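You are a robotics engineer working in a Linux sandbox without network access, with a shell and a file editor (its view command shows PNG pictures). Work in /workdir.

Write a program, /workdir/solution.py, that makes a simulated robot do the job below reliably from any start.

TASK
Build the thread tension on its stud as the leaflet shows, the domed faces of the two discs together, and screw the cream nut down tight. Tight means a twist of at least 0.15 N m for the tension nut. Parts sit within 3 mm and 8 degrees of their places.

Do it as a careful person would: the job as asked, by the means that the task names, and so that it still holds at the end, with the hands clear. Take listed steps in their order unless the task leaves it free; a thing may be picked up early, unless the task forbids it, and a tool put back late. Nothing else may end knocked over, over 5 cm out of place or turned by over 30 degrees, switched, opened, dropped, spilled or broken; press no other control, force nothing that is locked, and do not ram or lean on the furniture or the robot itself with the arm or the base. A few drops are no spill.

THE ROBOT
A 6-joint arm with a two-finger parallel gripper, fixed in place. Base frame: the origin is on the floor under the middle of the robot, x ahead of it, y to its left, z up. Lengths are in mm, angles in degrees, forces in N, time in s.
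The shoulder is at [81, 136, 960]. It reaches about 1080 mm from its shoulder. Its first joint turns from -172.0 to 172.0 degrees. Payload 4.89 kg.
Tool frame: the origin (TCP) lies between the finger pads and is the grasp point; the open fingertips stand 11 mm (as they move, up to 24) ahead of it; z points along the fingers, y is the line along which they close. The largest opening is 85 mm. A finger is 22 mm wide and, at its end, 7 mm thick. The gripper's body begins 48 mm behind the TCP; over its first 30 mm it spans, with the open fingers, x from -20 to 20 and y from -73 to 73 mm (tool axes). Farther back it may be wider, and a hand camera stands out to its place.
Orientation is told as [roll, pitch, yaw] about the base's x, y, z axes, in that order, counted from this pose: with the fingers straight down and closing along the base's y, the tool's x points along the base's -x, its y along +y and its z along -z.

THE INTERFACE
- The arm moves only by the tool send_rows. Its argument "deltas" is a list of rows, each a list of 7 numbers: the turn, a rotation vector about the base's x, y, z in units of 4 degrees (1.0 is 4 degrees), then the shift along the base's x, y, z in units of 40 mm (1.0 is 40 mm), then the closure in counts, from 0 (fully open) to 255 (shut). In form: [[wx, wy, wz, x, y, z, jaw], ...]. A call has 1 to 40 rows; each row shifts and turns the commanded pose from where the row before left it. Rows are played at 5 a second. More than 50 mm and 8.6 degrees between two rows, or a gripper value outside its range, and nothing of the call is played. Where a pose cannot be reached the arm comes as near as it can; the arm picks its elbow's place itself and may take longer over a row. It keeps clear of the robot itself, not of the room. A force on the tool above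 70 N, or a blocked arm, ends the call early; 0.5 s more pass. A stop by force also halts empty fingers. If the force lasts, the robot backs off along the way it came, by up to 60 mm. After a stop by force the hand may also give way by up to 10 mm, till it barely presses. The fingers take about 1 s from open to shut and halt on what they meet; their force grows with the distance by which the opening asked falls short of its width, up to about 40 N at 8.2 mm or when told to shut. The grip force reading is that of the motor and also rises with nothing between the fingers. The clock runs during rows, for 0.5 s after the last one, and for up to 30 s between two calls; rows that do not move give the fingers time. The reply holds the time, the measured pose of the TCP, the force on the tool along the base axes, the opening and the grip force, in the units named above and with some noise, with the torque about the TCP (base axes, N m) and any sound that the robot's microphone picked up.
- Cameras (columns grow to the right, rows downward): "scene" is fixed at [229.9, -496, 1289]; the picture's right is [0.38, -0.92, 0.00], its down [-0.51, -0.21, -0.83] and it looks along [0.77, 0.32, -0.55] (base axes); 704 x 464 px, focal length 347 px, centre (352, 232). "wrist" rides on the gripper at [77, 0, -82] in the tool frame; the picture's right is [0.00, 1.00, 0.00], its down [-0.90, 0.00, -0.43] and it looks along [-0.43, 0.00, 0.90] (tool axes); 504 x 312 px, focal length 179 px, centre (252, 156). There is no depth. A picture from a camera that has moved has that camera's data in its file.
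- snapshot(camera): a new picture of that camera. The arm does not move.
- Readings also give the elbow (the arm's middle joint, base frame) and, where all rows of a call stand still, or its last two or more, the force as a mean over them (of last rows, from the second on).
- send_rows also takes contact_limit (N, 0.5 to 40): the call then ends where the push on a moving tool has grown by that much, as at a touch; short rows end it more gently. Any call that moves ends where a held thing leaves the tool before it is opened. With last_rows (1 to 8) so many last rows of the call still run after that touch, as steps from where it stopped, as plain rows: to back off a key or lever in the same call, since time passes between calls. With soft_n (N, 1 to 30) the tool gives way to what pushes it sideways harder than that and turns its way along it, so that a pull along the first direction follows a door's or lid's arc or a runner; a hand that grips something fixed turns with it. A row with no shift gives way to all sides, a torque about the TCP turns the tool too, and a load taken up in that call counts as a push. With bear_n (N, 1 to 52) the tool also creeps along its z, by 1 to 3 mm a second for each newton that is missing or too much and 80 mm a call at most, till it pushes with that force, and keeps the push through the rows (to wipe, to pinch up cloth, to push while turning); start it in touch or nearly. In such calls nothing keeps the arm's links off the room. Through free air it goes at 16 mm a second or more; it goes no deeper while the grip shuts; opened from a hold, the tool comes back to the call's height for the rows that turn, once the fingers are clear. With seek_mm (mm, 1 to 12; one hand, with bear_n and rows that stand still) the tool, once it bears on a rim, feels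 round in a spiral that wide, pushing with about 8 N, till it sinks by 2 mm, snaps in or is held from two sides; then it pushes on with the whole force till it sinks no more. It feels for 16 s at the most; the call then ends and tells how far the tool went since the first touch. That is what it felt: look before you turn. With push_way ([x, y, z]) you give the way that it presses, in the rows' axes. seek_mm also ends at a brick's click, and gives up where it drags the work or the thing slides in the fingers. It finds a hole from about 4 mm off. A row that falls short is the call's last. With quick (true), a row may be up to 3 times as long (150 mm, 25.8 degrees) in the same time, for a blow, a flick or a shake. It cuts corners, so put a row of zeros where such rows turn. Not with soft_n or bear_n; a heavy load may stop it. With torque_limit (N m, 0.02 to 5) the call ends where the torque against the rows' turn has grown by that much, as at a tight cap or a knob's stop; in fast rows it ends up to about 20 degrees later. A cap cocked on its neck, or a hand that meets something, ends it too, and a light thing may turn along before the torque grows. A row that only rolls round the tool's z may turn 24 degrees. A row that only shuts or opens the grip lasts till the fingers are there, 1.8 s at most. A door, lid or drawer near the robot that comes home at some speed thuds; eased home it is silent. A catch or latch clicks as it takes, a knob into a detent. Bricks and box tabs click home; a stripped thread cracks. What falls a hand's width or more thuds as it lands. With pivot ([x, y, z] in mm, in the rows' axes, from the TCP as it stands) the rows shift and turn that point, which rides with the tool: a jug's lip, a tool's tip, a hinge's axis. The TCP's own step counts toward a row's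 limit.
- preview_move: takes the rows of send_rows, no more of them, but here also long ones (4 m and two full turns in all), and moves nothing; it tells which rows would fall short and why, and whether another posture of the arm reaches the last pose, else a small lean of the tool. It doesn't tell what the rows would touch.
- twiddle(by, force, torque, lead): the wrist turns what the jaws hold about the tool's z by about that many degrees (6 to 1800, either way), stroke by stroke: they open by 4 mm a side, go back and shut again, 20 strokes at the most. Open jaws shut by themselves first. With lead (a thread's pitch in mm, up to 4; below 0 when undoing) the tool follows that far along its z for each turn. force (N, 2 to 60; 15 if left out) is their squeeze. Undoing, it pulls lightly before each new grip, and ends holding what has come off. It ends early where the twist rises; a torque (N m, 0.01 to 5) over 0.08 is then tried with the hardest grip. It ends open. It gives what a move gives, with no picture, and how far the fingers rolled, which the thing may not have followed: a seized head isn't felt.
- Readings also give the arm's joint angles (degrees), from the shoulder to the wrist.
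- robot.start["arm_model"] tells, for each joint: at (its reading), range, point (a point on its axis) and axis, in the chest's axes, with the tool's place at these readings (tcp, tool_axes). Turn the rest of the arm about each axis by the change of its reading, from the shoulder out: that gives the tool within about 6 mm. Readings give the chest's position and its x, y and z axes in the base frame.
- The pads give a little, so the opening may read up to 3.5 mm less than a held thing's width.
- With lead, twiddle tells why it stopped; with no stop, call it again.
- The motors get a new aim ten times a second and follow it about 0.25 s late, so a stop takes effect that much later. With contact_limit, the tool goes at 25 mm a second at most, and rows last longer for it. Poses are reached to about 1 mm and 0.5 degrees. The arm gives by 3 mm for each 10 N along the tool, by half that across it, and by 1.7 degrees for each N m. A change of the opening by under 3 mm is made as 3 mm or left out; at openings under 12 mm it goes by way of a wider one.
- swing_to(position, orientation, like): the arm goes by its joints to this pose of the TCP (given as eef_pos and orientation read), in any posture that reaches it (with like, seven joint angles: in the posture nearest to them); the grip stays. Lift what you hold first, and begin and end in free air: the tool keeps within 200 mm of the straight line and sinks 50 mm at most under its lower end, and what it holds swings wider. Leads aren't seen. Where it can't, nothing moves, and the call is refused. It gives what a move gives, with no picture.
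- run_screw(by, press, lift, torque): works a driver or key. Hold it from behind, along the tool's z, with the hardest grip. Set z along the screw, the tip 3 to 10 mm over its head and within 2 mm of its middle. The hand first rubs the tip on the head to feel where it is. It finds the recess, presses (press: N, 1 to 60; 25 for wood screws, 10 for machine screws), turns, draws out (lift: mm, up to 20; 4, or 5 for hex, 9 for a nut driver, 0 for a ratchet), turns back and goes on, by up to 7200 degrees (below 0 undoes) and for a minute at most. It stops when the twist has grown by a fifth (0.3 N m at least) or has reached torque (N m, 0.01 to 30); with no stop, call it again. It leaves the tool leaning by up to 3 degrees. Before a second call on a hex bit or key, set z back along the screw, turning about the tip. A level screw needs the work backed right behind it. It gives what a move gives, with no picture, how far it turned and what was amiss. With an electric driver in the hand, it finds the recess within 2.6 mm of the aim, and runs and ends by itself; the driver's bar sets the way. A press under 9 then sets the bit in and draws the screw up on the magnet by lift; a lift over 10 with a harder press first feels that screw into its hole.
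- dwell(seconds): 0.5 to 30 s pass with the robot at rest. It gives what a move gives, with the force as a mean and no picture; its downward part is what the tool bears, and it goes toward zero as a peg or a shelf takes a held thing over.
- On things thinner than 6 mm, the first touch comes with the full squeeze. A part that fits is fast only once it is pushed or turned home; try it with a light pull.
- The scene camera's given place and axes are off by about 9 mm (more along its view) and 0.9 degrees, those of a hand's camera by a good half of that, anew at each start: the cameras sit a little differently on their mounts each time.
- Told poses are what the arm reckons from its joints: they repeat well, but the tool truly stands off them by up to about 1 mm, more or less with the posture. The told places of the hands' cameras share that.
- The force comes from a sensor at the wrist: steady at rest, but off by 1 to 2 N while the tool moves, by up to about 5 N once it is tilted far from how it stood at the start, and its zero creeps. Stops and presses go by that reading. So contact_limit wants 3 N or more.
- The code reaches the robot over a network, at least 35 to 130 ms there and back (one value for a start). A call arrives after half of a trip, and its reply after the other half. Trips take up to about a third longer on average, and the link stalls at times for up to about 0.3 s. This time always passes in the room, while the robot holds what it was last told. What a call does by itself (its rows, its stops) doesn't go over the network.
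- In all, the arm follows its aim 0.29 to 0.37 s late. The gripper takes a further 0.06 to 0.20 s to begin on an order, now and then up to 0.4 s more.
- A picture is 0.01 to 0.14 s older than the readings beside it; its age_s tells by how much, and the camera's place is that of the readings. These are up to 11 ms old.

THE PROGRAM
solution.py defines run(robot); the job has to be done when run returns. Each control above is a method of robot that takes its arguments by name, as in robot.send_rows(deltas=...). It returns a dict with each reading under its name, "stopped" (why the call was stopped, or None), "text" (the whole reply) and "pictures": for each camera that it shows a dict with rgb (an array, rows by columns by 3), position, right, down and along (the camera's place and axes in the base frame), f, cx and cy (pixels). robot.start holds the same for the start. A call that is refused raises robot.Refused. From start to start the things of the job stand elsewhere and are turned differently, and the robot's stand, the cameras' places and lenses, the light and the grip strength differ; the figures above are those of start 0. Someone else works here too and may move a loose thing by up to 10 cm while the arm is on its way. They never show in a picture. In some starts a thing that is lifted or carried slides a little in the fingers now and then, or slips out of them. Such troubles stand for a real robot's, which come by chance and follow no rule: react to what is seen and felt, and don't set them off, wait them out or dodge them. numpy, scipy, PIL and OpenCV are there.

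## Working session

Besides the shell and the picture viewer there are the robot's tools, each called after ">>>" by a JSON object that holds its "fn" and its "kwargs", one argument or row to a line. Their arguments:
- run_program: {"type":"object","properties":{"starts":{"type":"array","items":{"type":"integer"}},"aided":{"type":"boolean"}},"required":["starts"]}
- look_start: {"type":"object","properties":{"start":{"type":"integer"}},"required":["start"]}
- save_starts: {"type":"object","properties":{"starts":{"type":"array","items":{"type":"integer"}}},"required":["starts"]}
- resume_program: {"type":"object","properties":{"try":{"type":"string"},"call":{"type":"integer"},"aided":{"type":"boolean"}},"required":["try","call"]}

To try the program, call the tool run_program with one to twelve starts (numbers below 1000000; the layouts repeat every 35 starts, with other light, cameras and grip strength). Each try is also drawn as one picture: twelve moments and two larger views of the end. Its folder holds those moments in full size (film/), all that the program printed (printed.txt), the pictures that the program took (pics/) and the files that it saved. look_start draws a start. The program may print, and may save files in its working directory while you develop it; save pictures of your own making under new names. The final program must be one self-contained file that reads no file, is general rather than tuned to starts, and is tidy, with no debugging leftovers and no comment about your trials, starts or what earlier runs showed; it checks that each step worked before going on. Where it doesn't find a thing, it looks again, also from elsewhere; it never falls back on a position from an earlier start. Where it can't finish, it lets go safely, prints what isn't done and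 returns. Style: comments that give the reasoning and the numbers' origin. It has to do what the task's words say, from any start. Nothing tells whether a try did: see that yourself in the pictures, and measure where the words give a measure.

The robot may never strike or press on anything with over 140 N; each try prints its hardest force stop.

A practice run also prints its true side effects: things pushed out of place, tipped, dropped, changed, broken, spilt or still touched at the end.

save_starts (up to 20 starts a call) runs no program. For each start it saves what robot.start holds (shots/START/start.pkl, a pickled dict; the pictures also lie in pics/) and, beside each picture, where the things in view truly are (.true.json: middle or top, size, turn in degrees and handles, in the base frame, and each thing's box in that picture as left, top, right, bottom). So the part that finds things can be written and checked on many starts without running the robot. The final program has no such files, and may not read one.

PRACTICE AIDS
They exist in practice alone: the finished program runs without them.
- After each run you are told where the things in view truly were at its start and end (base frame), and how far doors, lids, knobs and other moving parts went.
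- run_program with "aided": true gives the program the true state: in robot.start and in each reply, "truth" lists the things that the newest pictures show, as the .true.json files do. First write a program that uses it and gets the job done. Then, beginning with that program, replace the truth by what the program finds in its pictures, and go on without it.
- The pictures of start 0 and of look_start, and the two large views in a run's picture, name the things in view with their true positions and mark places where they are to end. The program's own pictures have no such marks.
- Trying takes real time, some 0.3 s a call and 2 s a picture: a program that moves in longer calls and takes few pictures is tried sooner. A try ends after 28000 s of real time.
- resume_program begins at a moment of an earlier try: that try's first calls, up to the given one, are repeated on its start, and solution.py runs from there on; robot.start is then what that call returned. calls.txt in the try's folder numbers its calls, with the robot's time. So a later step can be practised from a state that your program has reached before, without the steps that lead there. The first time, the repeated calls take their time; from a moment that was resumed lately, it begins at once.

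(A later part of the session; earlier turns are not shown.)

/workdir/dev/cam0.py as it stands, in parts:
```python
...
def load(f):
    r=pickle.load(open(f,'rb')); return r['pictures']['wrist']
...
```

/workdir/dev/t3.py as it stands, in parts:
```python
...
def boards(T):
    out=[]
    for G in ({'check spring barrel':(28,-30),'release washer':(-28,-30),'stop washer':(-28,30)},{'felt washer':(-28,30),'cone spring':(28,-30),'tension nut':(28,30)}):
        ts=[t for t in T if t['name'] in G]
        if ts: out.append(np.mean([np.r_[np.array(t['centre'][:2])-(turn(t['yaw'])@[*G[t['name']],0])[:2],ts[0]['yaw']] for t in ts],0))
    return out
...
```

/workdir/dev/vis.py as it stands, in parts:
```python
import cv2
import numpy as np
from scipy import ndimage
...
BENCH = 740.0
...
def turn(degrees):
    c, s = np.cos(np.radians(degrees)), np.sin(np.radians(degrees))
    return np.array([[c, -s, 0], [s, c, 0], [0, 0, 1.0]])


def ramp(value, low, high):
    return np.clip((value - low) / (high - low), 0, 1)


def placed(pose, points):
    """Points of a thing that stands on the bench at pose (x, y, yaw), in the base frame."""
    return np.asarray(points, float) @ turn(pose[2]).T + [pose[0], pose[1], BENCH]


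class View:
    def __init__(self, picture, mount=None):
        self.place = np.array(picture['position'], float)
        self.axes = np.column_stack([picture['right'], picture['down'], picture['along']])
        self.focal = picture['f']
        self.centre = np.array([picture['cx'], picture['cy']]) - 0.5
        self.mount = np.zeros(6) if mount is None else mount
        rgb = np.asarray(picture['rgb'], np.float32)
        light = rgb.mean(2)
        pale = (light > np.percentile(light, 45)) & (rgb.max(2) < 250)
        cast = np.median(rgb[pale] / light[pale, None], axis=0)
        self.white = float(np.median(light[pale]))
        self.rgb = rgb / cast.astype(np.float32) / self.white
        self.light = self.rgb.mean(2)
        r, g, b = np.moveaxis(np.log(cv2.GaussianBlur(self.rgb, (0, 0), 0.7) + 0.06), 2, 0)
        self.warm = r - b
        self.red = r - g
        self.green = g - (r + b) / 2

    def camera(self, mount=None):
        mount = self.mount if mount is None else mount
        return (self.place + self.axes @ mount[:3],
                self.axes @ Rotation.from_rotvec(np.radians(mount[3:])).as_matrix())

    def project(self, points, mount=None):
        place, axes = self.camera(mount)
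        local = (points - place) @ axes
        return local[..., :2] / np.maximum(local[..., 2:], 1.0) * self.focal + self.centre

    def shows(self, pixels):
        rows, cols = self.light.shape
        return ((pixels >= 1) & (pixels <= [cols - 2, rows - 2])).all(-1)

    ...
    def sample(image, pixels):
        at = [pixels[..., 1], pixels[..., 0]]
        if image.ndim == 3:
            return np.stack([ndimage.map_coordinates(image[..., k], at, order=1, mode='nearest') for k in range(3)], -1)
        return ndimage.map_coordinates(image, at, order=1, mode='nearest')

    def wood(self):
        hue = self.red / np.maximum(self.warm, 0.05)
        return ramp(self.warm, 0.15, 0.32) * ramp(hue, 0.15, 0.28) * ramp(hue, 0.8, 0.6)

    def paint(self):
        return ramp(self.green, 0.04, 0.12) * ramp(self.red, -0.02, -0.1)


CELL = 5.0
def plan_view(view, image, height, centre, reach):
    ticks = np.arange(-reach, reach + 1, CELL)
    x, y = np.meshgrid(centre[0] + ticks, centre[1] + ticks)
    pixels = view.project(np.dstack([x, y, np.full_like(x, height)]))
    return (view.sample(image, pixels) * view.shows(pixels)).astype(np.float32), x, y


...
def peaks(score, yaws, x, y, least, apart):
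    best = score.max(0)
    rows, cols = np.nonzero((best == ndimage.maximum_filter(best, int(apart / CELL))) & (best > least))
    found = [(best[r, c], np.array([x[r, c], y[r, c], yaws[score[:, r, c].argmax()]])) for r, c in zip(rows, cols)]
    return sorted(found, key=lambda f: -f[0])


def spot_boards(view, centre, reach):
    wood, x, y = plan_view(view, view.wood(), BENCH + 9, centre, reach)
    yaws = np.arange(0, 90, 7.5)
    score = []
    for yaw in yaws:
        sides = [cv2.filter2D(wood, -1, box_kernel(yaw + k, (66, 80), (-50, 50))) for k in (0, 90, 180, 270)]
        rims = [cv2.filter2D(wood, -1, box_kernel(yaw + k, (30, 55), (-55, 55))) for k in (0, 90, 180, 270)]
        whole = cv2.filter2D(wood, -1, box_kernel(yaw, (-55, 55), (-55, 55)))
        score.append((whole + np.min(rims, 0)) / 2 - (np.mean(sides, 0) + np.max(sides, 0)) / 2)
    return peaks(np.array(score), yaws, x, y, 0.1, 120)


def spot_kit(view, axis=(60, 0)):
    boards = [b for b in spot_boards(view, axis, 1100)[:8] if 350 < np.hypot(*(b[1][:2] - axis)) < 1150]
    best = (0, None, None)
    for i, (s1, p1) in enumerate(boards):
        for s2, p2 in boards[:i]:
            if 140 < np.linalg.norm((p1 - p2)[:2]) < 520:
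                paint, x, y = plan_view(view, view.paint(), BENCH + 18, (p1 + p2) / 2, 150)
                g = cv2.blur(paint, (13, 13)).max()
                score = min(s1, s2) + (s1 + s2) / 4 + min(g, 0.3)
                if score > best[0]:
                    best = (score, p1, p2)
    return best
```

```bash
cd /workdir && cat > dev/zoom.py <<'E'
import sys,pickle; sys.path.insert(0,'/workdir/dev')
from vis import *
from PIL import Image
def zoom(v,P,half,size=400,raw=None,pts=None):
    c=v.project(np.array(P,float)); d=np.linalg.norm(np.array(P)-v.camera()[0]); h=half*v.focal/d*1.0
    s=size/(2*h); M=np.array([[s,0,size/2-s*c[0]],[0,s,size/2-s*c[1]]])
    im=cv2.warpAffine(raw,M,(size,size),flags=cv2.INTER_CUBIC)
    for col,q in (pts or []):
        for p in np.reshape(q,(-1,2)):
            cv2.circle(im,tuple(int(round(16*t)) for t in M@[p[0],p[1],1]),16,col,-1,cv2.LINE_AA,4)
    return im
def sheet(ims,cols,out):
    while len(ims)%cols: ims.append(ims[0]*0)
    Image.fromarray(np.vstack([np.hstack(ims[i:i+cols]) for i in range(0,len(ims),cols)])).save(out)
def pic(f): return pickle.load(open(f,'rb'))['pictures']['wrist']
M0=np.array([2.6,-3.0,-6.4,.2,-.4,-.1])
E
python3 - <<'E'
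import sys; sys.path.insert(0,'dev')
from zoom import *
ims=[]
for i in range(13):
    p=pic(f'runs/005_start0/s{i}.pkl'); v=View(p,M0)
    P=np.array([719.6,-488.1,770])
    if v.shows(v.project(P)): ims.append(zoom(v,P,85,450,p['rgb']))
sheet(ims[:12],4,'dev/m1.png')
E
```

```text
(no output)
```

View /workdir/dev/m1.png

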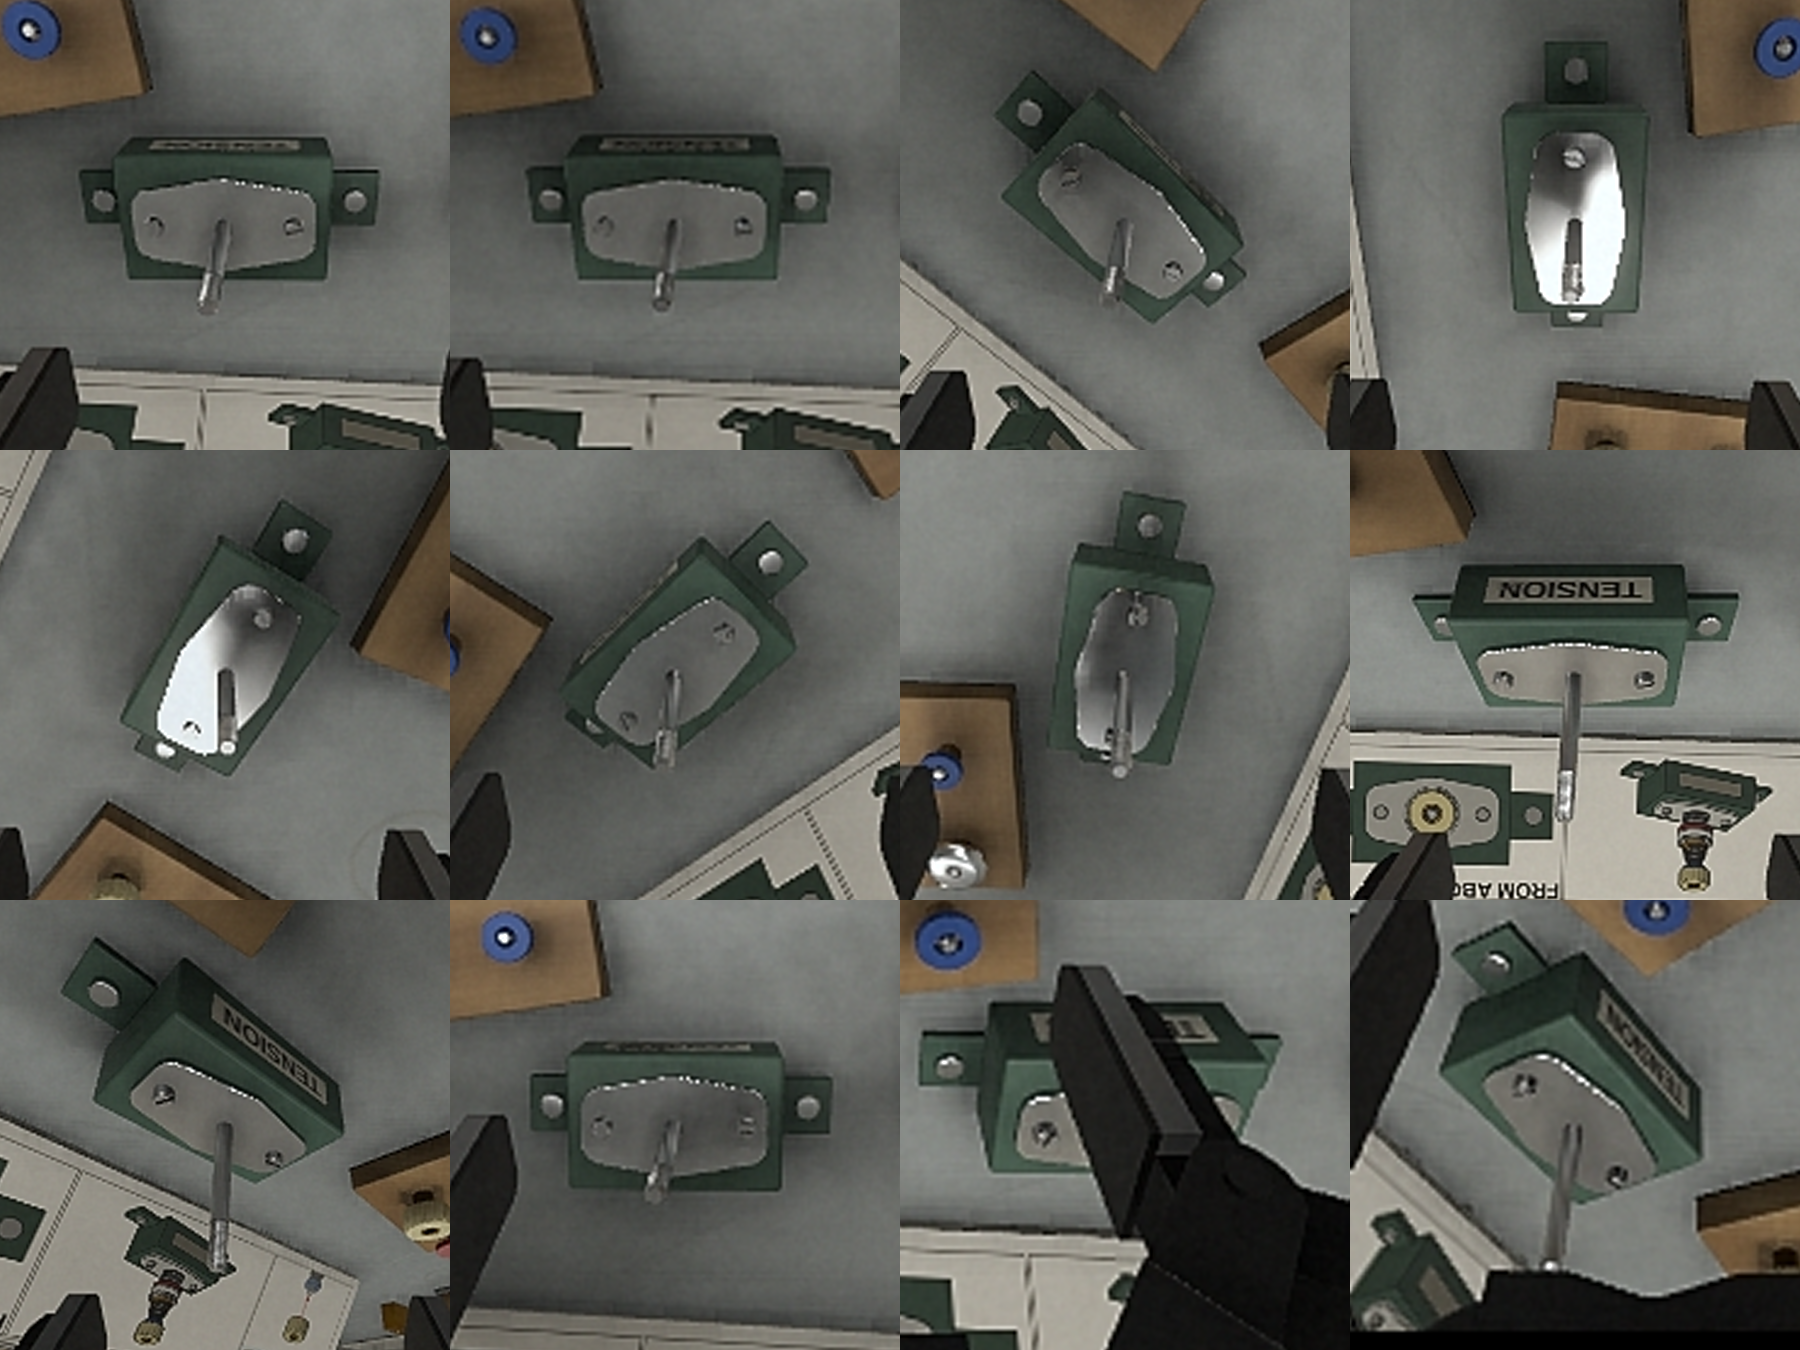

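```bash
cd /workdir && cat >> dev/vis.py <<'E'


class Shape:
    """Boxes (half length, half width, height) round a common middle, all of one colour."""

    def __init__(self, boxes, colour, channel):
        self.boxes, self.colour, self.channel = boxes, colour, channel

    def outline(self, pose, eye, pitch=5.0):
        """Points on the edges that are seen against the background, and a step along each edge."""
        eye = (eye - [pose[0], pose[1], BENCH]) @ turn(pose[2])
        points, steps = [], []
        for box in self.boxes:
            high = np.array(box)
            low = high * [-1, -1, 0]
            faces = np.array([eye < low, eye > high])
            for axis in range(3):
                a, b = (axis + 1) % 3, (axis + 2) % 3
                for i, j in np.ndindex(2, 2):
                    if faces[i, a] == faces[j, b]:
                        continue
                    along = np.arange(low[axis] + pitch / 2, high[axis] - 1.5, pitch)
                    edge = np.zeros((len(along), 3))
                    edge[:, axis], edge[:, a], edge[:, b] = along, (low, high)[i][a], (low, high)[j][b]
                    # Signed so that the step crossed with the line of sight points out of the box.
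                    step = np.eye(3)[axis] * (1 if (i == j) == faces[i, a] else -1)
                    for other in self.boxes:
                        if other is not box:
                            edge = edge[~crosses(eye, edge, other)]
                    points.append(edge)
                    steps.append(np.tile(step, (len(edge), 1)))
        return np.vstack(points), np.vstack(steps)


def crosses(eye, points, box, margin=2.0):
    """Whether the lines of sight through the points pass through the box."""
    high = np.array(box) + margin
    low = np.array([-high[0], -high[1], 0])
    way = points - eye + 1e-9
    near, far = (low - eye) / way, (high - eye) / way
    return np.minimum(near, far).max(1) < np.maximum(near, far).min(1)


PEG_BOARD = Shape([(56.0, 58.0, 12.0)], 'wood', 2)
HOUSING = Shape([(40.0, 26.0, 27.0), (62.0, 12.0, 2.5)], 'paint', 0)


def trace(view, shape, pose):
    """The outline's points, their pixels and their outward directions in the picture."""
    points, steps = shape.outline(pose, view.camera()[0])
    pixels = view.project(placed(pose, points))
    along = view.project(placed(pose, points + steps)) - pixels
    outward = np.column_stack([along[:, 1], -along[:, 0]])
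    return points, pixels, outward / np.linalg.norm(outward, axis=1, keepdims=True)


def match(views, shape, guess, reach, yaws):
    """The pose near a guess at which the most of the outline has the shape's colour just inside only."""
    ticks = np.arange(-reach, reach + 1, 3.0)
    shifts = np.array([[x, y, 0] for x in ticks for y in ticks])
    score = np.zeros((len(yaws), len(shifts)))
    for view in views:
        colour = getattr(view, shape.colour)
        for k, yaw in enumerate(yaws):
            pose = [guess[0], guess[1], yaw]
            points, _, outward = trace(view, shape, pose)
            pixels = view.project(placed(pose, points) + shifts[:, None])
            gap = 4 * view.focal / np.linalg.norm(placed(pose, [0, 0, 0]) - view.place) * outward
            step = view.sample(colour, pixels - gap) - view.sample(colour, pixels + gap)
            score[k] += (step * view.shows(pixels)).mean(1) / len(views)
    k, n = np.unravel_index(score.argmax(), score.shape)
    return score[k, n], np.array([guess[0] + shifts[n, 0], guess[1] + shifts[n, 1], yaws[k]])


def find_edges(view, shape, pose, span):
    points, pixels, outward = trace(view, shape, pose)
    ticks = np.arange(-span, span + 0.01, 0.25)
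    side = np.column_stack([-outward[:, 1], outward[:, 0]])
    lines = pixels[:, None] + ticks[:, None] * outward[:, None]

    def profile(image, offset):
        return np.mean([view.sample(image, lines + (offset * outward + k * side)[:, None]) for k in (-1, 0, 1)], 0)

    channel, colour = view.rgb[..., shape.channel], getattr(view, shape.colour)
    rise = profile(channel, 0.75) - profile(channel, -0.75)
    fits = (profile(colour, -2.0) - profile(colour, 2.5) > 0.3) & (profile(view.light, 2.5) > 0.3)
    best = np.where(fits, rise, -1).argmax(1)
    rows = np.arange(len(best))
    inner = np.clip(best, 2, len(ticks) - 3)
    before, peak, after = (rise[rows, inner + k] for k in (-2, 0, 2))
    bend = np.minimum(before - 2 * peak + after, -1e-6)
    at = ticks[inner] + np.clip(0.25 * (before - after) / bend, -0.5, 0.5)
    good = fits[rows, best] & (best == inner) & (peak > 0.04) & (peak >= np.maximum(before, after))
    found = pixels + at[:, None] * outward
    good &= view.shows(found - 3 * outward) & view.shows(found + 3 * outward)
    return points[good], found[good], outward[good], len(points)


def adjust(views, shapes, poses, calibrate=False, spans=(6, 4, 2.5, 2)):
    poses = np.array(poses, float)
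    for span in spans:
        seen = [(view, k, *find_edges(view, shape, poses[k], span)) for view in views for k, shape in enumerate(shapes)]

        def misses(x):
            mount = x[poses.size:] if calibrate else None
            return [((view.project(placed(x[3 * k:3 * k + 3], points), mount) - found) * outward).sum(1)
                    for view, k, points, found, outward, _ in seen]

        def cost(x):
            return np.concatenate(misses(x) + [(x - prior) * weight])

        start = np.r_[poses.ravel(), views[0].mount if calibrate else []]
        prior = np.r_[poses.ravel(), np.zeros(6 * calibrate)]
        weight = np.r_[np.full(poses.size, 0.01), [0.1, 0.1, 0.1, 1, 1, 1] * calibrate]
        x = least_squares(cost, start, loss='cauchy', f_scale=span / 5, max_nfev=25).x
        poses = x[:poses.size].reshape(-1, 3)
        if calibrate:
            for view in views:
                view.mount = x[poses.size:]
    share = np.array([(abs(m) < 0.8).sum() / s[-1] for m, s in zip(misses(x), seen)])
    return poses, share.reshape(len(views), len(shapes))


def spot_housing(views, middle):
    paint = np.mean([plan_view(v, v.paint, BENCH + 18, middle, 200)[0] for v in views], 0)
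    _, x, y = plan_view(views[0], views[0].paint, BENCH + 18, middle, 200)
    blob = cv2.GaussianBlur(paint, (0, 0), 25 / CELL) - cv2.GaussianBlur(paint, (0, 0), 60 / CELL)
    found = [match(views, HOUSING, guess, 21, np.arange(0, 180, 7.5)) for _, guess in peaks(blob[None], [0], x, y, 0.01, 60)[:4]]
    return sorted(found, key=lambda f: -f[0])
E
python3 - <<'E'
s=open('/workdir/dev/vis.py').read()
s=s.replace("    def wood(self):","    @cached_property\n    def wood(self):").replace("    def paint(self):","    @cached_property\n    def paint(self):").replace("view.wood()","view.wood").replace("view.paint()","view.paint").replace("import cv2\n","from functools import cached_property\n\nimport cv2\n")
open('/workdir/dev/vis.py','w').write(s)
E
cat > dev/t4.py <<'E'
import sys,time; sys.path.insert(0,'dev')
from zoom import *; from t3 import boards
np.set_printoptions(precision=2,suppress=True,linewidth=200)
ims=[]
for i in range(12):
    R=[pickle.load(open(f'runs/012_start{i}/v{k}.pkl','rb')) for k in range(5)]
    T=[t for r in R for t in r['truth']]; B=boards(T)
    t=time.time()
    V=[View(r['pictures']['wrist']) for r in R]
    _,p1,p2=spot_kit(V[0])
    P=[match(V[1:3],PEG_BOARD,p,24,np.arange(0,90,5.))[1] for p in (p1,p2)]
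    H=spot_housing(V[1:3],(P[0]+P[1])/2)
    # true orientation for the test
    P=[min(P,key=lambda p:np.linalg.norm((p-b)[:2])) for b in B]
    for p,b in zip(P,B): p[2]=b[2]+(p[2]-b[2]+45)%90-45
    shapes=[PEG_BOARD,PEG_BOARD,HOUSING]
    poses,share=adjust(V[1:],shapes,P+[H[0][1]],True,(8,6,4,2.5,2))
    print(i,'H',[round(h[0],2) for h in H],poses[2],'err',poses[0]-B[0],poses[1]-B[1],'m',V[1].mount,round(time.time()-t,1)); print('   ',share.T.ravel())
    if i in(0,3,6,8):
      for k in (2,4):
        for sh,p in ((PEG_BOARD,poses[1]),(HOUSING,poses[2])):
            e=find_edges(V[k],sh,p,2)
            ims.append(zoom(V[k],[p[0],p[1],755],85,450,R[k]['pictures']['wrist']['rgb'],[((255,0,0),trace(V[k],sh,p)[1]),((0,255,255),e[1])]))
sheet(ims,4,'dev/m1.png')
E
python3 dev/t4.py
```

```text
0 H [np.float64(0.16), np.float64(0.14), np.float64(0.07), np.float64(0.07)] [ 713.18 -477.93   -1.38] err [10.77 18.81  4.73] [ -9.84 -16.99   0.  ] m [-2.46 -7.41 -1.18 -0.44  0.61  0.21] 2.8
    [0.11 0.07 0.   0.   0.04 0.09 0.04 0.03 0.13 0.19 0.12 0.1 ]
1 H [np.float64(0.13), np.float64(0.11), np.float64(0.08), np.float64(0.07)] [ 712.42 -502.29   61.04] err [10.61 15.75  1.85] [ 31.02 -21.51   4.64] m [-11.17  -5.     0.78   0.28   1.19   0.85] 2.5
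    [0.09 0.09 0.   0.01 0.16 0.09 0.09 0.05 0.06 0.14 0.07 0.06]
2 H [np.float64(0.14), np.float64(0.13), np.float64(0.1), np.float64(0.09)] [514.95 633.7  124.66] err [-14.14 -20.81   2.32] [ 11.92 -12.01   5.5 ] m [-1.95 -3.82  3.27  0.14  0.85 -0.08] 2.6
    [0.08 0.04 0.04 0.   0.09 0.07 0.02 0.03 0.14 0.08 0.03 0.05]
3 H [np.float64(0.15), np.float64(0.14), np.float64(0.05)] [ 502.47 -626.52  166.53] err [-3.78 29.07  5.81] [ 13.14 -31.87   5.12] m [ 8.42 -0.71  1.67  0.7  -1.26  2.01] 2.5
    [0.06 0.09 0.05 0.01 0.02 0.05 0.01 0.03 0.24 0.02 0.06 0.15]
4 H [np.float64(0.15), np.float64(0.12), np.float64(0.08)] [ 493.98 -691.01  169.68] err [10.05 19.69  3.52] [ 33.18 -28.39   1.78] m [11.88  4.5  -1.04  1.95 -2.01 -0.05] 2.6
    [0.06 0.04 0.02 0.   0.17 0.09 0.   0.   0.28 0.03 0.14 0.14]
5 H [np.float64(0.17), np.float64(0.09), np.float64(0.08), np.float64(0.07)] [403.15 654.07  97.53] err [-7.67 12.04  2.19] [13.87  9.64  6.61] m [-3.36  6.65  3.8   1.92  0.81 -0.34] 2.8
    [0.06 0.07 0.   0.02 0.04 0.05 0.01 0.05 0.21 0.21 0.07 0.02]
6 H [np.float64(0.16), np.float64(0.1), np.float64(0.09), np.float64(0.07)] [449.98 703.06  96.59] err [-17.03 -38.12   1.35] [-23.97  23.18   0.34] m [-21.52   2.   -18.97   1.7    4.8    0.71] 3.0
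    [0.1  0.07 0.02 0.09 0.07 0.05 0.05 0.03 0.19 0.24 0.01 0.  ]
7 H [np.float64(0.22), np.float64(0.12), np.float64(0.11), np.float64(0.05)] [ 708.41 -506.01   10.19] err [10.73 11.09  5.31] [-21.67   7.5  -10.96] m [ 2.63 -8.42 -1.17 -0.92 -0.28 -0.98] 2.8
    [0.06 0.06 0.   0.03 0.03 0.03 0.04 0.06 0.26 0.21 0.13 0.  ]
8 H [np.float64(0.16), np.float64(0.14), np.float64(0.07)] [498.87 543.71 129.71] err [-18.82  12.04   7.34] [-25.2   -8.58   1.95] m [-5.32 -0.9   9.71  0.09  1.4   0.06] 2.7
    [0.08 0.09 0.07 0.02 0.03 0.02 0.02 0.03 0.2  0.   0.07 0.09]
9 H [np.float64(0.17), np.float64(0.13), np.float64(0.07)] [ 573.85 -581.02  130.51] err [-29.24  10.5    3.56] [51.55  7.09  5.96] m [  6.75   2.83 -22.15   0.48  -1.29  -0.27] 2.7
    [0.1  0.06 0.   0.01 0.06 0.01 0.04 0.1  0.08 0.08 0.12 0.04]
10 H [np.float64(0.15), np.float64(0.14), np.float64(0.13)] [ 667.78 -483.82   -2.89] err [-19.25  22.11   4.42] [19.13 15.98  3.63] m [ 12.4   -1.39 -43.93  -0.06  -0.25   0.01] 2.8
    [0.06 0.1  0.08 0.04 0.02 0.02 0.05 0.05 0.18 0.2  0.13 0.13]
11 H [np.float64(0.18), np.float64(0.11), np.float64(0.05)] [515.41 462.45  92.22] err [-24.13  -7.12   0.18] [ 26.74 -17.73   5.77] m [ 0.74 -0.03 19.11  1.5   0.15  0.12] 2.6
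    [0.07 0.07 0.04 0.04 0.04 0.07 0.04 0.01 0.18 0.16 0.06 0.17]
```

```bash
cd /workdir && python3 - <<'E'
import sys; sys.path.insert(0,'dev')
from zoom import *
v=View(pic('runs/012_start0/v2.pkl'))
for pose in ([627,-394,10],[878,-447,55]):
    pts,pix,out=trace(v,PEG_BOARD,pose)
    print(np.sign(((pix-pix.mean(0))*out).sum(1)).mean())
E
sed -i 's/outward = np.column_stack(\[along\[:, 1\], -along\[:, 0\]\])/outward = np.column_stack([-along[:, 1], along[:, 0]])/' dev/vis.py; sed -i "s/\[round(h\[0\],2) for h in H\]/np.array([h[0] for h in H])/" dev/t4.py; python3 dev/t4.py
```

```text
-1.0
-1.0
0 H [0.53 0.21 0.16 0.1 ] [ 719.73 -487.71   -0.22] err [ 0.88 -0.09  0.19] [-0.71 -0.78 -0.27] m [ 2.89 -5.1  -3.05 -0.23 -0.51  0.09] 2.3
    [0.88 0.89 0.45 0.14 0.91 1.   0.88 0.96 0.78 0.81 0.84 0.76]
1 H [0.2  0.16 0.12 0.09] [ 720.29 -487.21   -0.35] err [ 1.52  0.78 -0.49] [-0.31 -0.44 -0.65] m [-5.66 -2.33  3.42 -0.03  0.06  0.62] 2.5
    [0.56 0.95 0.21 0.34 0.9  0.93 0.89 0.89 0.66 0.6  0.73 0.72]
2 H [0.42 0.19 0.15 0.11] [387.41 720.27  89.9 ] err [-0.63  0.8  -0.12] [-0.36 -0.33  0.38] m [ 4.5  -1.93 -0.93  0.32 -0.03 -0.37] 2.7
    [0.74 0.9  0.34 0.21 0.93 0.98 0.74 0.67 0.71 0.7  0.59 0.62]
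3 H [0.34 0.32 0.12] [ 720.16 -488.16   -0.25] err [0.96 0.18 0.32] [-0.12 -0.95  0.25] m [ 1.74  1.07  1.38  0.35 -0.33  0.39] 2.5
    [0.72 0.74 0.54 0.39 0.73 0.97 0.8  0.84 0.74 0.7  0.92 0.44]
4 H [0.41 0.16 0.11] [ 671.05 -538.31   -0.14] err [ 2.13 -0.3  -0.25] [ 0.76 -1.23 -0.45] m [-0.84 -7.19 -0.37  0.12 -0.17 -0.27] 2.5
    [0.64 0.81 0.56 0.49 0.9  0.98 0.63 0.94 0.7  0.69 0.9  0.52]
5 H [0.28 0.15 0.11 0.09] [388.16 670.48  89.74] err [0.38 0.98 0.03] [ 1.3   0.33 -0.66] m [ 2.2   2.61  6.5   0.11  0.06 -0.12] 2.6
    [0.77 0.93 0.35 0.38 0.86 1.   0.7  0.77 0.78 0.63 0.7  0.5 ]
6 H [0.23 0.14 0.14 0.11] [438.7 719.7  89.5] err [-0.59  1.15 -0.41] [ 2.3  -0.53 -0.07] m [ 5.1  -2.63 -4.98 -0.54  0.09  0.46] 2.6
    [0.69 0.9  0.41 0.43 0.7  0.93 0.81 0.9  0.82 0.62 0.73 0.17]
7 H [0.22 0.14 0.14 0.11] [ 719.32 -487.8    -0.55] err [ 0.12  1.2  -0.75] [-0.84 -0.95 -0.84] m [-0.92 -2.45 -4.09  0.03 -0.07  1.4 ] 2.6
    [0.86 0.87 0.16 0.55 0.93 1.   0.85 0.66 0.75 0.5  0.77 0.55]
8 H [0.42 0.12 0.12] [386.76 669.84  89.64] err [-0.86  0.92 -0.05] [ 0.83 -0.64 -0.15] m [ 3.33  2.87  1.65 -0.59 -0.41  0.84] 2.4
    [0.89 0.95 0.91 0.32 0.91 0.99 0.84 0.99 0.71 0.64 0.87 0.67]
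9 H [0.29 0.23 0.11 0.1 ] [ 719.89 -438.21   -0.29] err [ 1.09 -0.07 -0.49] [-0.62 -1.43  0.15] m [ 2.94 -2.24  5.9   0.34 -0.07  0.36] 2.5
    [0.98 0.96 0.36 0.09 0.9  0.97 0.87 0.93 0.67 0.7  0.87 0.37]
10 H [0.44 0.42 0.18 0.14] [ 669.24 -488.76   -1.05] err [ 1.61  0.38 -1.18] [-0.75 -4.23 -0.52] m [ 3.43  1.31 -2.09 -0.13  0.16  0.81] 2.6
    [0.66 0.86 0.84 0.56 0.87 1.   0.89 0.89 0.72 0.68 0.67 0.87]
11 H [0.29 0.24 0.09] [388.75 668.09  89.48] err [ 0.66 -1.28 -0.06] [ 1.85 -2.72 -0.13] m [ 2.11 -4.08 -1.82 -0.45 -0.11  0.24] 2.4
    [0.8  0.91 0.8  0.6  0.87 1.   0.82 0.88 0.72 0.58 0.81 0.49]
```

View /workdir/dev/m1.png

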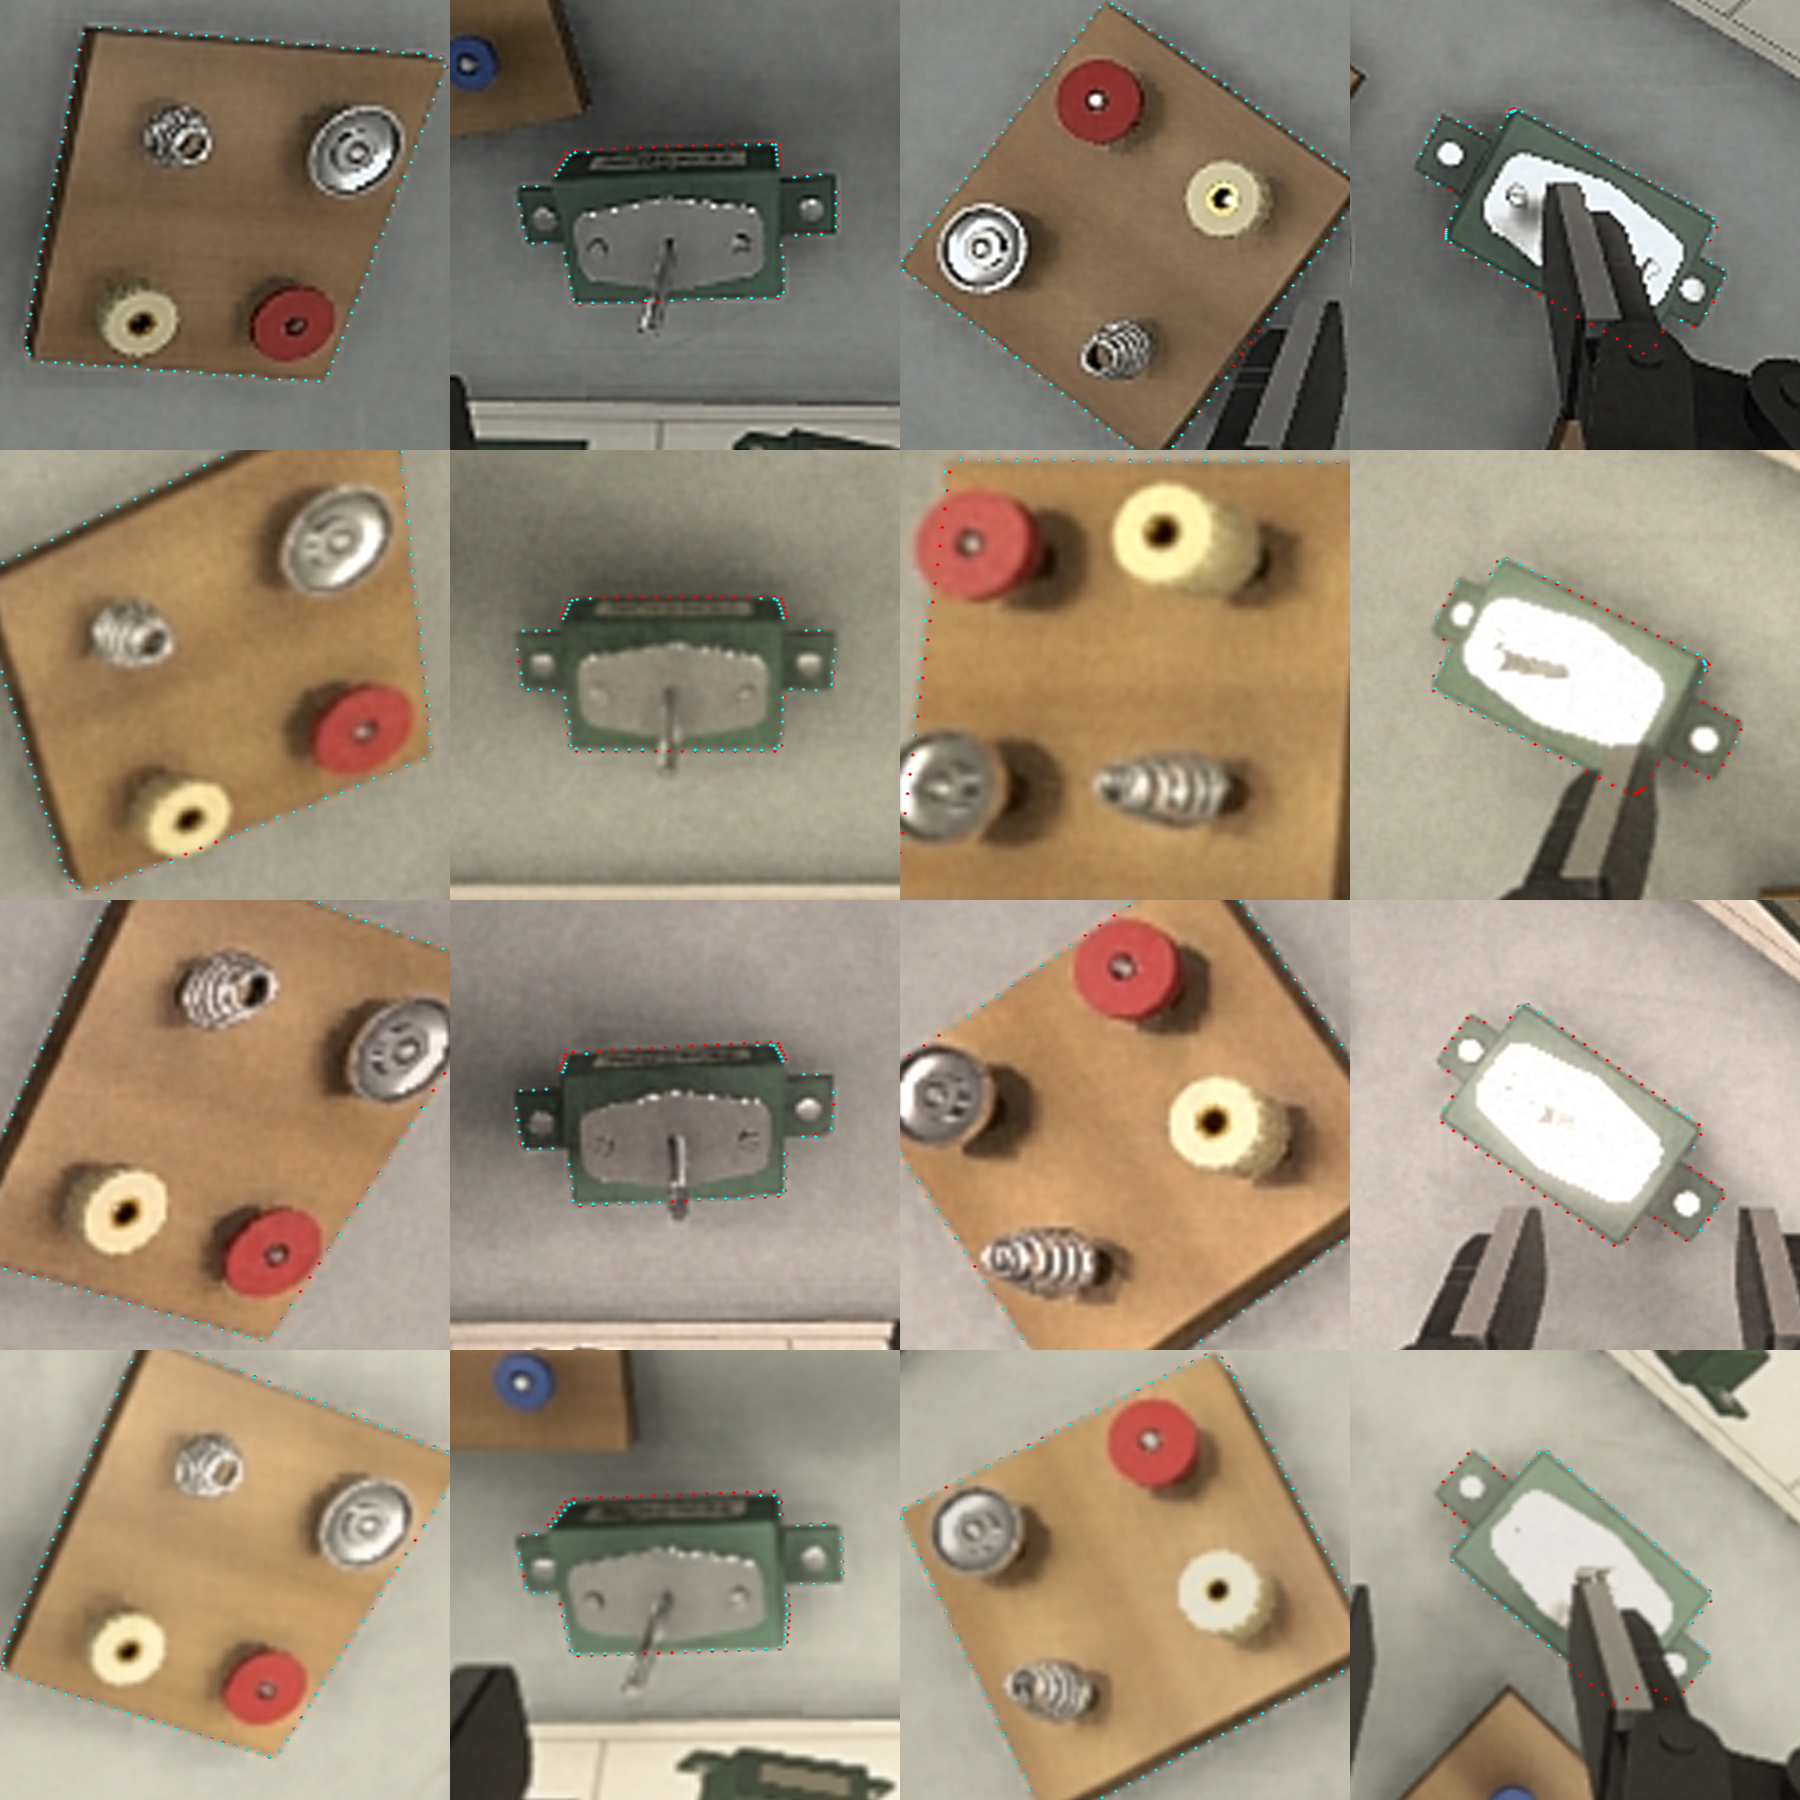

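```bash
cd /workdir && python3 - <<'E'
s=open('dev/vis.py').read()
s=s.replace("""        self.red = r - g
        self.green = g - (r + b) / 2
""","""        self.green = g - r
        self.yellow = g - b
""")
s=s.replace("hue = self.red / np","hue = -self.green / np")
s=s.replace("return ramp(self.green, 0.04, 0.12) * ramp(self.red, -0.02, -0.1)","return ramp(np.minimum(self.green, 2 * self.yellow + 0.05), 0.02, 0.12)")
s=s.replace("""    def __init__(self, boxes, colour, channel):
        self.boxes, self.colour, self.channel = boxes, colour, channel
""","""    def __init__(self, boxes, colour, contrast, channel):
        self.boxes, self.colour, self.contrast, self.channel = boxes, colour, contrast, channel
""")
s=s.replace("'wood', 2)","'warm', 0.12, 2)").replace("'paint', 0)","'green', 0.035, 0)")
s=s.replace("""            step = view.sample(colour, pixels - gap) - view.sample(colour, pixels + gap)
""","""            step = view.sample(colour, pixels - gap) - view.sample(colour, pixels + gap)
            step = np.clip(step / (2.5 * shape.contrast), -1, 1)
""")
s=s.replace("profile(colour, 2.5) > 0.3) &","profile(colour, 2.5) > shape.contrast) &")
open('dev/vis.py','w').write(s)
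E
python3 dev/t4.py | cut -c1-170
cat > dev/t5.py <<'E'
# joint fit of sizes, bias, focal scale and distortion over several starts
import sys,time; sys.path.insert(0,'dev')
from zoom import *; from t3 import boards
np.set_printoptions(precision=2,suppress=True,linewidth=200)
for i in range(12):
    R=[pickle.load(open(f'runs/012_start{i}/v{k}.pkl','rb')) for k in range(5)]
    T=[t for r in R for t in r['truth']]; B=boards(T)
    V=[View(r['pictures']['wrist']) for r in R][1:]
    H=spot_housing(V[:2],(B[0]+B[1])/2)
    shapes=[PEG_BOARD,PEG_BOARD,HOUSING]
    poses,share=adjust(V,shapes,B+[H[0][1]],True,(8,6,4,2.5,2))
    seen=[(v,k,*find_edges(v,sh,poses[k],2)) for v in V for k,sh in enumerate(shapes)]
    for mode in ('bias','bias+k'):
      def res(x):
        out=[]
        for v,k,p,f,o,_ in seen:
            q=v.project(placed(x[3*k:3*k+3],p),x[9:15])
            if mode!='bias':
                u=(q-v.centre)/v.focal; q=v.centre+u*v.focal*(1+x[17]/100+x[18]/100*(u**2).sum(1,keepdims=True))
            out.append(((q-f)*o).sum(1)+x[15+(k==2)])
        return np.concatenate(out+[x[9:]*[.02,.02,.02,.3,.3,.3,.1,.1,.01,.01]])
      r=least_squares(res,np.r_[poses.ravel(),V[0].mount,0,0,0,0],loss='cauchy',f_scale=.3)
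      x=r.x; print(i,mode.ljust(6),x[6:9],x[:3]-B[0],x[3:6]-B[1],x[9:15],x[15:],np.median(abs(r.fun)).round(3))
E
python3 dev/t5.py
```

```text
0 H [0.66 0.53 0.27 0.25] [ 719.74 -487.72   -0.21] err [ 0.88 -0.1   0.19] [-0.7  -0.77 -0.27] m [ 2.87 -5.14 -3.06 -0.24 -0.51  0.08] 2.5
    [0.88 0.89 0.45 0.15 0.96 1.   0.93 0.96 0.82 0.81 0.84 0.84]
1 H [0.29 0.25 0.21 0.12] [ 670.5  -493.83   15.38] err [ 1.79  0.75 -0.52] [-0.46 -0.58 -0.67] m [-5.73 -2.52  3.83 -0.06  0.07  0.65] 2.6
    [0.59 0.94 0.21 0.35 0.96 0.94 0.94 0.89 0.18 0.14 0.03 0.02]
2 H [0.63 0.29 0.23 0.21] [387.41 720.21  89.89] err [-0.55  0.79 -0.11] [-0.38 -0.33  0.39] m [ 4.45 -1.83 -0.94  0.33 -0.02 -0.39] 2.4
    [0.76 0.9  0.34 0.28 0.95 0.97 0.8  0.71 0.87 0.7  0.7  0.77]
3 H [0.72 0.45 0.35 0.18] [ 720.15 -488.23   -0.13] err [0.87 0.01 0.38] [-0.19 -0.73  0.31] m [ 1.44  1.12  1.37  0.36 -0.28  0.33] 2.4
    [0.71 0.78 0.53 0.38 0.81 0.97 0.81 0.89 0.81 0.75 0.94 0.81]
4 H [0.29 0.23 0.21 0.17] [ 653.82 -546.18   13.25] err [ 2.32 -0.21 -0.31] [ 0.68 -1.47 -0.51] m [-0.39 -7.34  0.02  0.1  -0.24 -0.21] 2.7
    [0.65 0.83 0.57 0.48 0.96 0.98 0.67 0.93 0.16 0.17 0.17 0.08]
5 H [0.47 0.22 0.16 0.14] [388.16 670.36  89.79] err [0.41 0.97 0.05] [ 1.26  0.31 -0.65] m [ 2.19  2.59  6.48  0.1   0.07 -0.14] 2.6
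    [0.77 0.93 0.35 0.38 0.89 1.   0.73 0.77 0.96 0.66 0.84 0.78]
6 H [0.61 0.18 0.17 0.16] [438.75 719.77  89.51] err [-0.6   1.13 -0.41] [ 2.28 -0.51 -0.09] m [ 5.14 -2.62 -5.03 -0.54  0.09  0.46] 2.5
    [0.69 0.93 0.41 0.44 0.76 0.95 0.86 0.95 0.97 0.71 0.9  0.97]
7 H [0.44 0.24 0.23 0.23] [ 719.37 -487.8    -0.5 ] err [ 0.1   1.16 -0.74] [-0.83 -0.89 -0.84] m [-0.79 -2.38 -4.16  0.04 -0.09  1.37] 2.6
    [0.86 0.88 0.19 0.56 0.96 1.   0.89 0.66 0.88 0.54 0.81 0.72]
8 H [0.66 0.34 0.19 0.17] [386.79 669.82  89.68] err [-0.83  0.89 -0.03] [ 0.78 -0.64 -0.14] m [ 3.33  2.85  1.63 -0.59 -0.41  0.82] 2.5
    [0.89 0.96 0.91 0.32 0.96 0.98 0.9  0.99 0.8  0.7  0.94 0.85]
9 H [0.44 0.33 0.18 0.18] [ 719.91 -438.27   -0.29] err [ 1.07 -0.06 -0.48] [-0.61 -1.4   0.14] m [ 2.87 -2.13  5.85  0.36 -0.05  0.36] 2.6
    [0.97 0.96 0.36 0.1  0.96 0.96 0.9  0.94 0.79 0.73 0.9  0.88]
10 H [0.63 0.4  0.27 0.2 ] [ 669.24 -488.76   -0.94] err [ 1.53  0.28 -1.12] [-0.78 -4.07 -0.48] m [ 3.33  1.3  -2.14 -0.12  0.18  0.76] 2.5
    [0.66 0.86 0.84 0.56 0.94 0.98 0.89 0.96 0.79 0.74 0.7  0.98]
11 H [0.44 0.33 0.24] [388.79 667.85  89.51] err [ 0.64 -1.28 -0.08] [ 1.88 -2.71 -0.14] m [ 2.06 -4.13 -1.88 -0.46 -0.1   0.25] 2.4
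    [0.81 0.91 0.79 0.59 0.95 1.   0.84 0.93 0.93 0.64 0.78 0.87]
0 bias   [ 719.22 -487.81   -0.22] [-0.03  0.49  0.25] [ 0.   -0.44 -0.26] [ 2.88 -5.12 -4.89 -0.22 -0.5   0.08] [ 0.35 -0.04  0.    0.  ] 0.128
0 bias+k [ 719.09 -487.8    -0.23] [-0.22  0.57  0.2 ] [ 0.21 -0.37 -0.26] [ 2.91 -5.07 -4.33 -0.21 -0.5   0.08] [ 0.41  0.01 -0.46  0.16] 0.127
1 bias   [ 668.86 -496.07   13.51] [ 0.87  0.96 -0.58] [ 0.09 -0.29 -0.63] [-5.86 -2.49  2.54 -0.07  0.09  0.61] [ 0.22 -0.45  0.    0.  ] 0.199
1 bias+k [ 668.87 -496.02   13.53] [ 0.87  1.09 -0.66] [ 0.16 -0.37 -0.65] [-5.74 -2.66  3.43 -0.1   0.06  0.65] [ 0.25 -0.42 -0.28 -0.24] 0.194
2 bias   [387.45 720.28  89.92] [-0.79 -0.38  0.03] [-1.08  0.4   0.46] [ 4.53 -2.11 -3.    0.28 -0.02 -0.42] [ 0.4  -0.07  0.    0.  ] 0.159
2 bias+k [387.45 720.15  89.93] [-0.98 -0.88 -0.07] [-1.29  0.8   0.49] [ 4.5  -2.1  -1.22  0.29 -0.01 -0.39] [ 0.54  0.01 -1.11  0.07] 0.151
3 bias   [ 518.08 -642.75  173.92] [0.78 0.74 0.2 ] [ 0.6  -1.15  0.15] [ 1.9   0.91  0.77  0.32 -0.33  0.48] [ 0.17 -0.37  0.    0.  ] 0.201
3 bias+k [ 517.08 -642.1   173.21] [ 0.74  1.47 -0.09] [ 1.36 -1.74 -0.05] [ 2.45  1.35  0.79  0.4  -0.43  0.69] [ 0.17 -0.38 -0.59  0.55] 0.163
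4 bias   [ 671.08 -538.26    0.  ] [ 1.34  0.07 -0.08] [ 1.38 -0.52 -0.36] [-1.14 -7.14 -1.91  0.16 -0.1  -0.34] [ 0.28 -0.1   0.    0.  ] 0.18
4 bias+k [ 671.15 -538.24    0.08] [ 0.76  0.17 -0.09] [ 1.84 -0.   -0.29] [-1.15 -7.17 -1.3   0.17 -0.09 -0.4 ] [ 0.41 -0.   -0.7   0.03] 0.183
5 bias   [388.22 670.35  89.87] [ 0.33  0.01 -0.02] [ 0.54  0.86 -0.58] [ 2.55  2.62  4.74  0.11  0.01 -0.21] [ 0.35 -0.01  0.    0.  ] 0.193
5 bias+k [388.22 670.36  89.86] [ 0.2  -0.46 -0.01] [ 0.25  1.18 -0.55] [ 2.61  2.68  6.45  0.12 -0.   -0.21] [ 0.48  0.05 -1.   -0.08] 0.177
6 bias   [438.75 719.71  89.53] [-0.72  0.45 -0.4 ] [ 1.96  0.21 -0.07] [ 5.24 -2.69 -6.03 -0.55  0.09  0.44] [ 0.2  -0.09  0.    0.  ] 0.145
6 bias+k [438.74 719.71  89.53] [-0.75  0.29 -0.43] [ 1.88  0.42 -0.05] [ 5.24 -2.59 -5.34 -0.53  0.09  0.44] [ 0.24 -0.08 -0.35 -0.03] 0.137
7 bias   [ 719.08 -488.16   -0.35] [-0.8   1.1  -0.74] [-0.57 -0.59 -0.79] [-0.56 -2.42 -5.39  0.03 -0.14  1.32] [ 0.28 -0.27  0.    0.  ] 0.183
7 bias+k [ 719.03 -488.14   -0.38] [-0.91  1.17 -0.77] [-0.48 -0.54 -0.79] [-0.57 -2.44 -4.84  0.03 -0.14  1.34] [ 0.32 -0.25 -0.35  0.04] 0.185
8 bias   [386.87 669.51  89.64] [-1.26  0.49 -0.06] [ 0.73 -0.07 -0.19] [ 3.42  2.8   0.6  -0.61 -0.42  0.87] [ 0.21 -0.07  0.    0.  ] 0.13
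8 bias+k [386.94 669.25  89.61] [-1.52  0.27 -0.1 ] [ 0.65  0.36 -0.21] [ 3.44  2.82  0.81 -0.6  -0.41  0.88] [ 0.3   0.01 -0.49  0.21] 0.125
9 bias   [ 719.79 -438.3    -0.16] [ 0.16  0.15 -0.38] [ 0.08 -1.    0.22] [ 2.89 -2.11  4.54  0.38 -0.03  0.28] [ 0.24 -0.06  0.    0.  ] 0.139
9 bias+k [ 719.77 -438.31   -0.12] [ 0.04  0.07 -0.35] [ 0.11 -0.86  0.26] [ 3.03 -1.95  4.15  0.41 -0.06  0.24] [ 0.23 -0.02 -0.05  0.29] 0.132
10 bias   [ 669.06 -488.93   -0.95] [ 1.11  0.69 -1.15] [ 0.1  -3.97 -0.51] [ 3.46  1.15 -3.38 -0.17  0.18  0.8 ] [ 0.26 -0.16  0.    0.  ] 0.189
10 bias+k [ 668.93 -488.92   -1.17] [ 1.4   1.04 -1.38] [ 0.08 -4.68 -0.75] [ 4.13  1.25 -3.82 -0.17  0.04  0.99] [ 0.19 -0.15  0.09  0.47] 0.184
11 bias   [388.92 667.9   89.37] [ 0.47 -1.23 -0.17] [ 2.14 -2.51 -0.23] [ 2.22 -4.11 -2.06 -0.47 -0.13  0.34] [ 0.07 -0.21  0.    0.  ] 0.223
11 bias+k [388.71 667.84  89.52] [ 0.69 -1.41 -0.05] [ 1.58 -2.2  -0.  ] [ 1.44 -3.76  1.63 -0.38  0.04  0.19] [ 0.14 -0.2  -1.41 -0.4 ] 0.202
```

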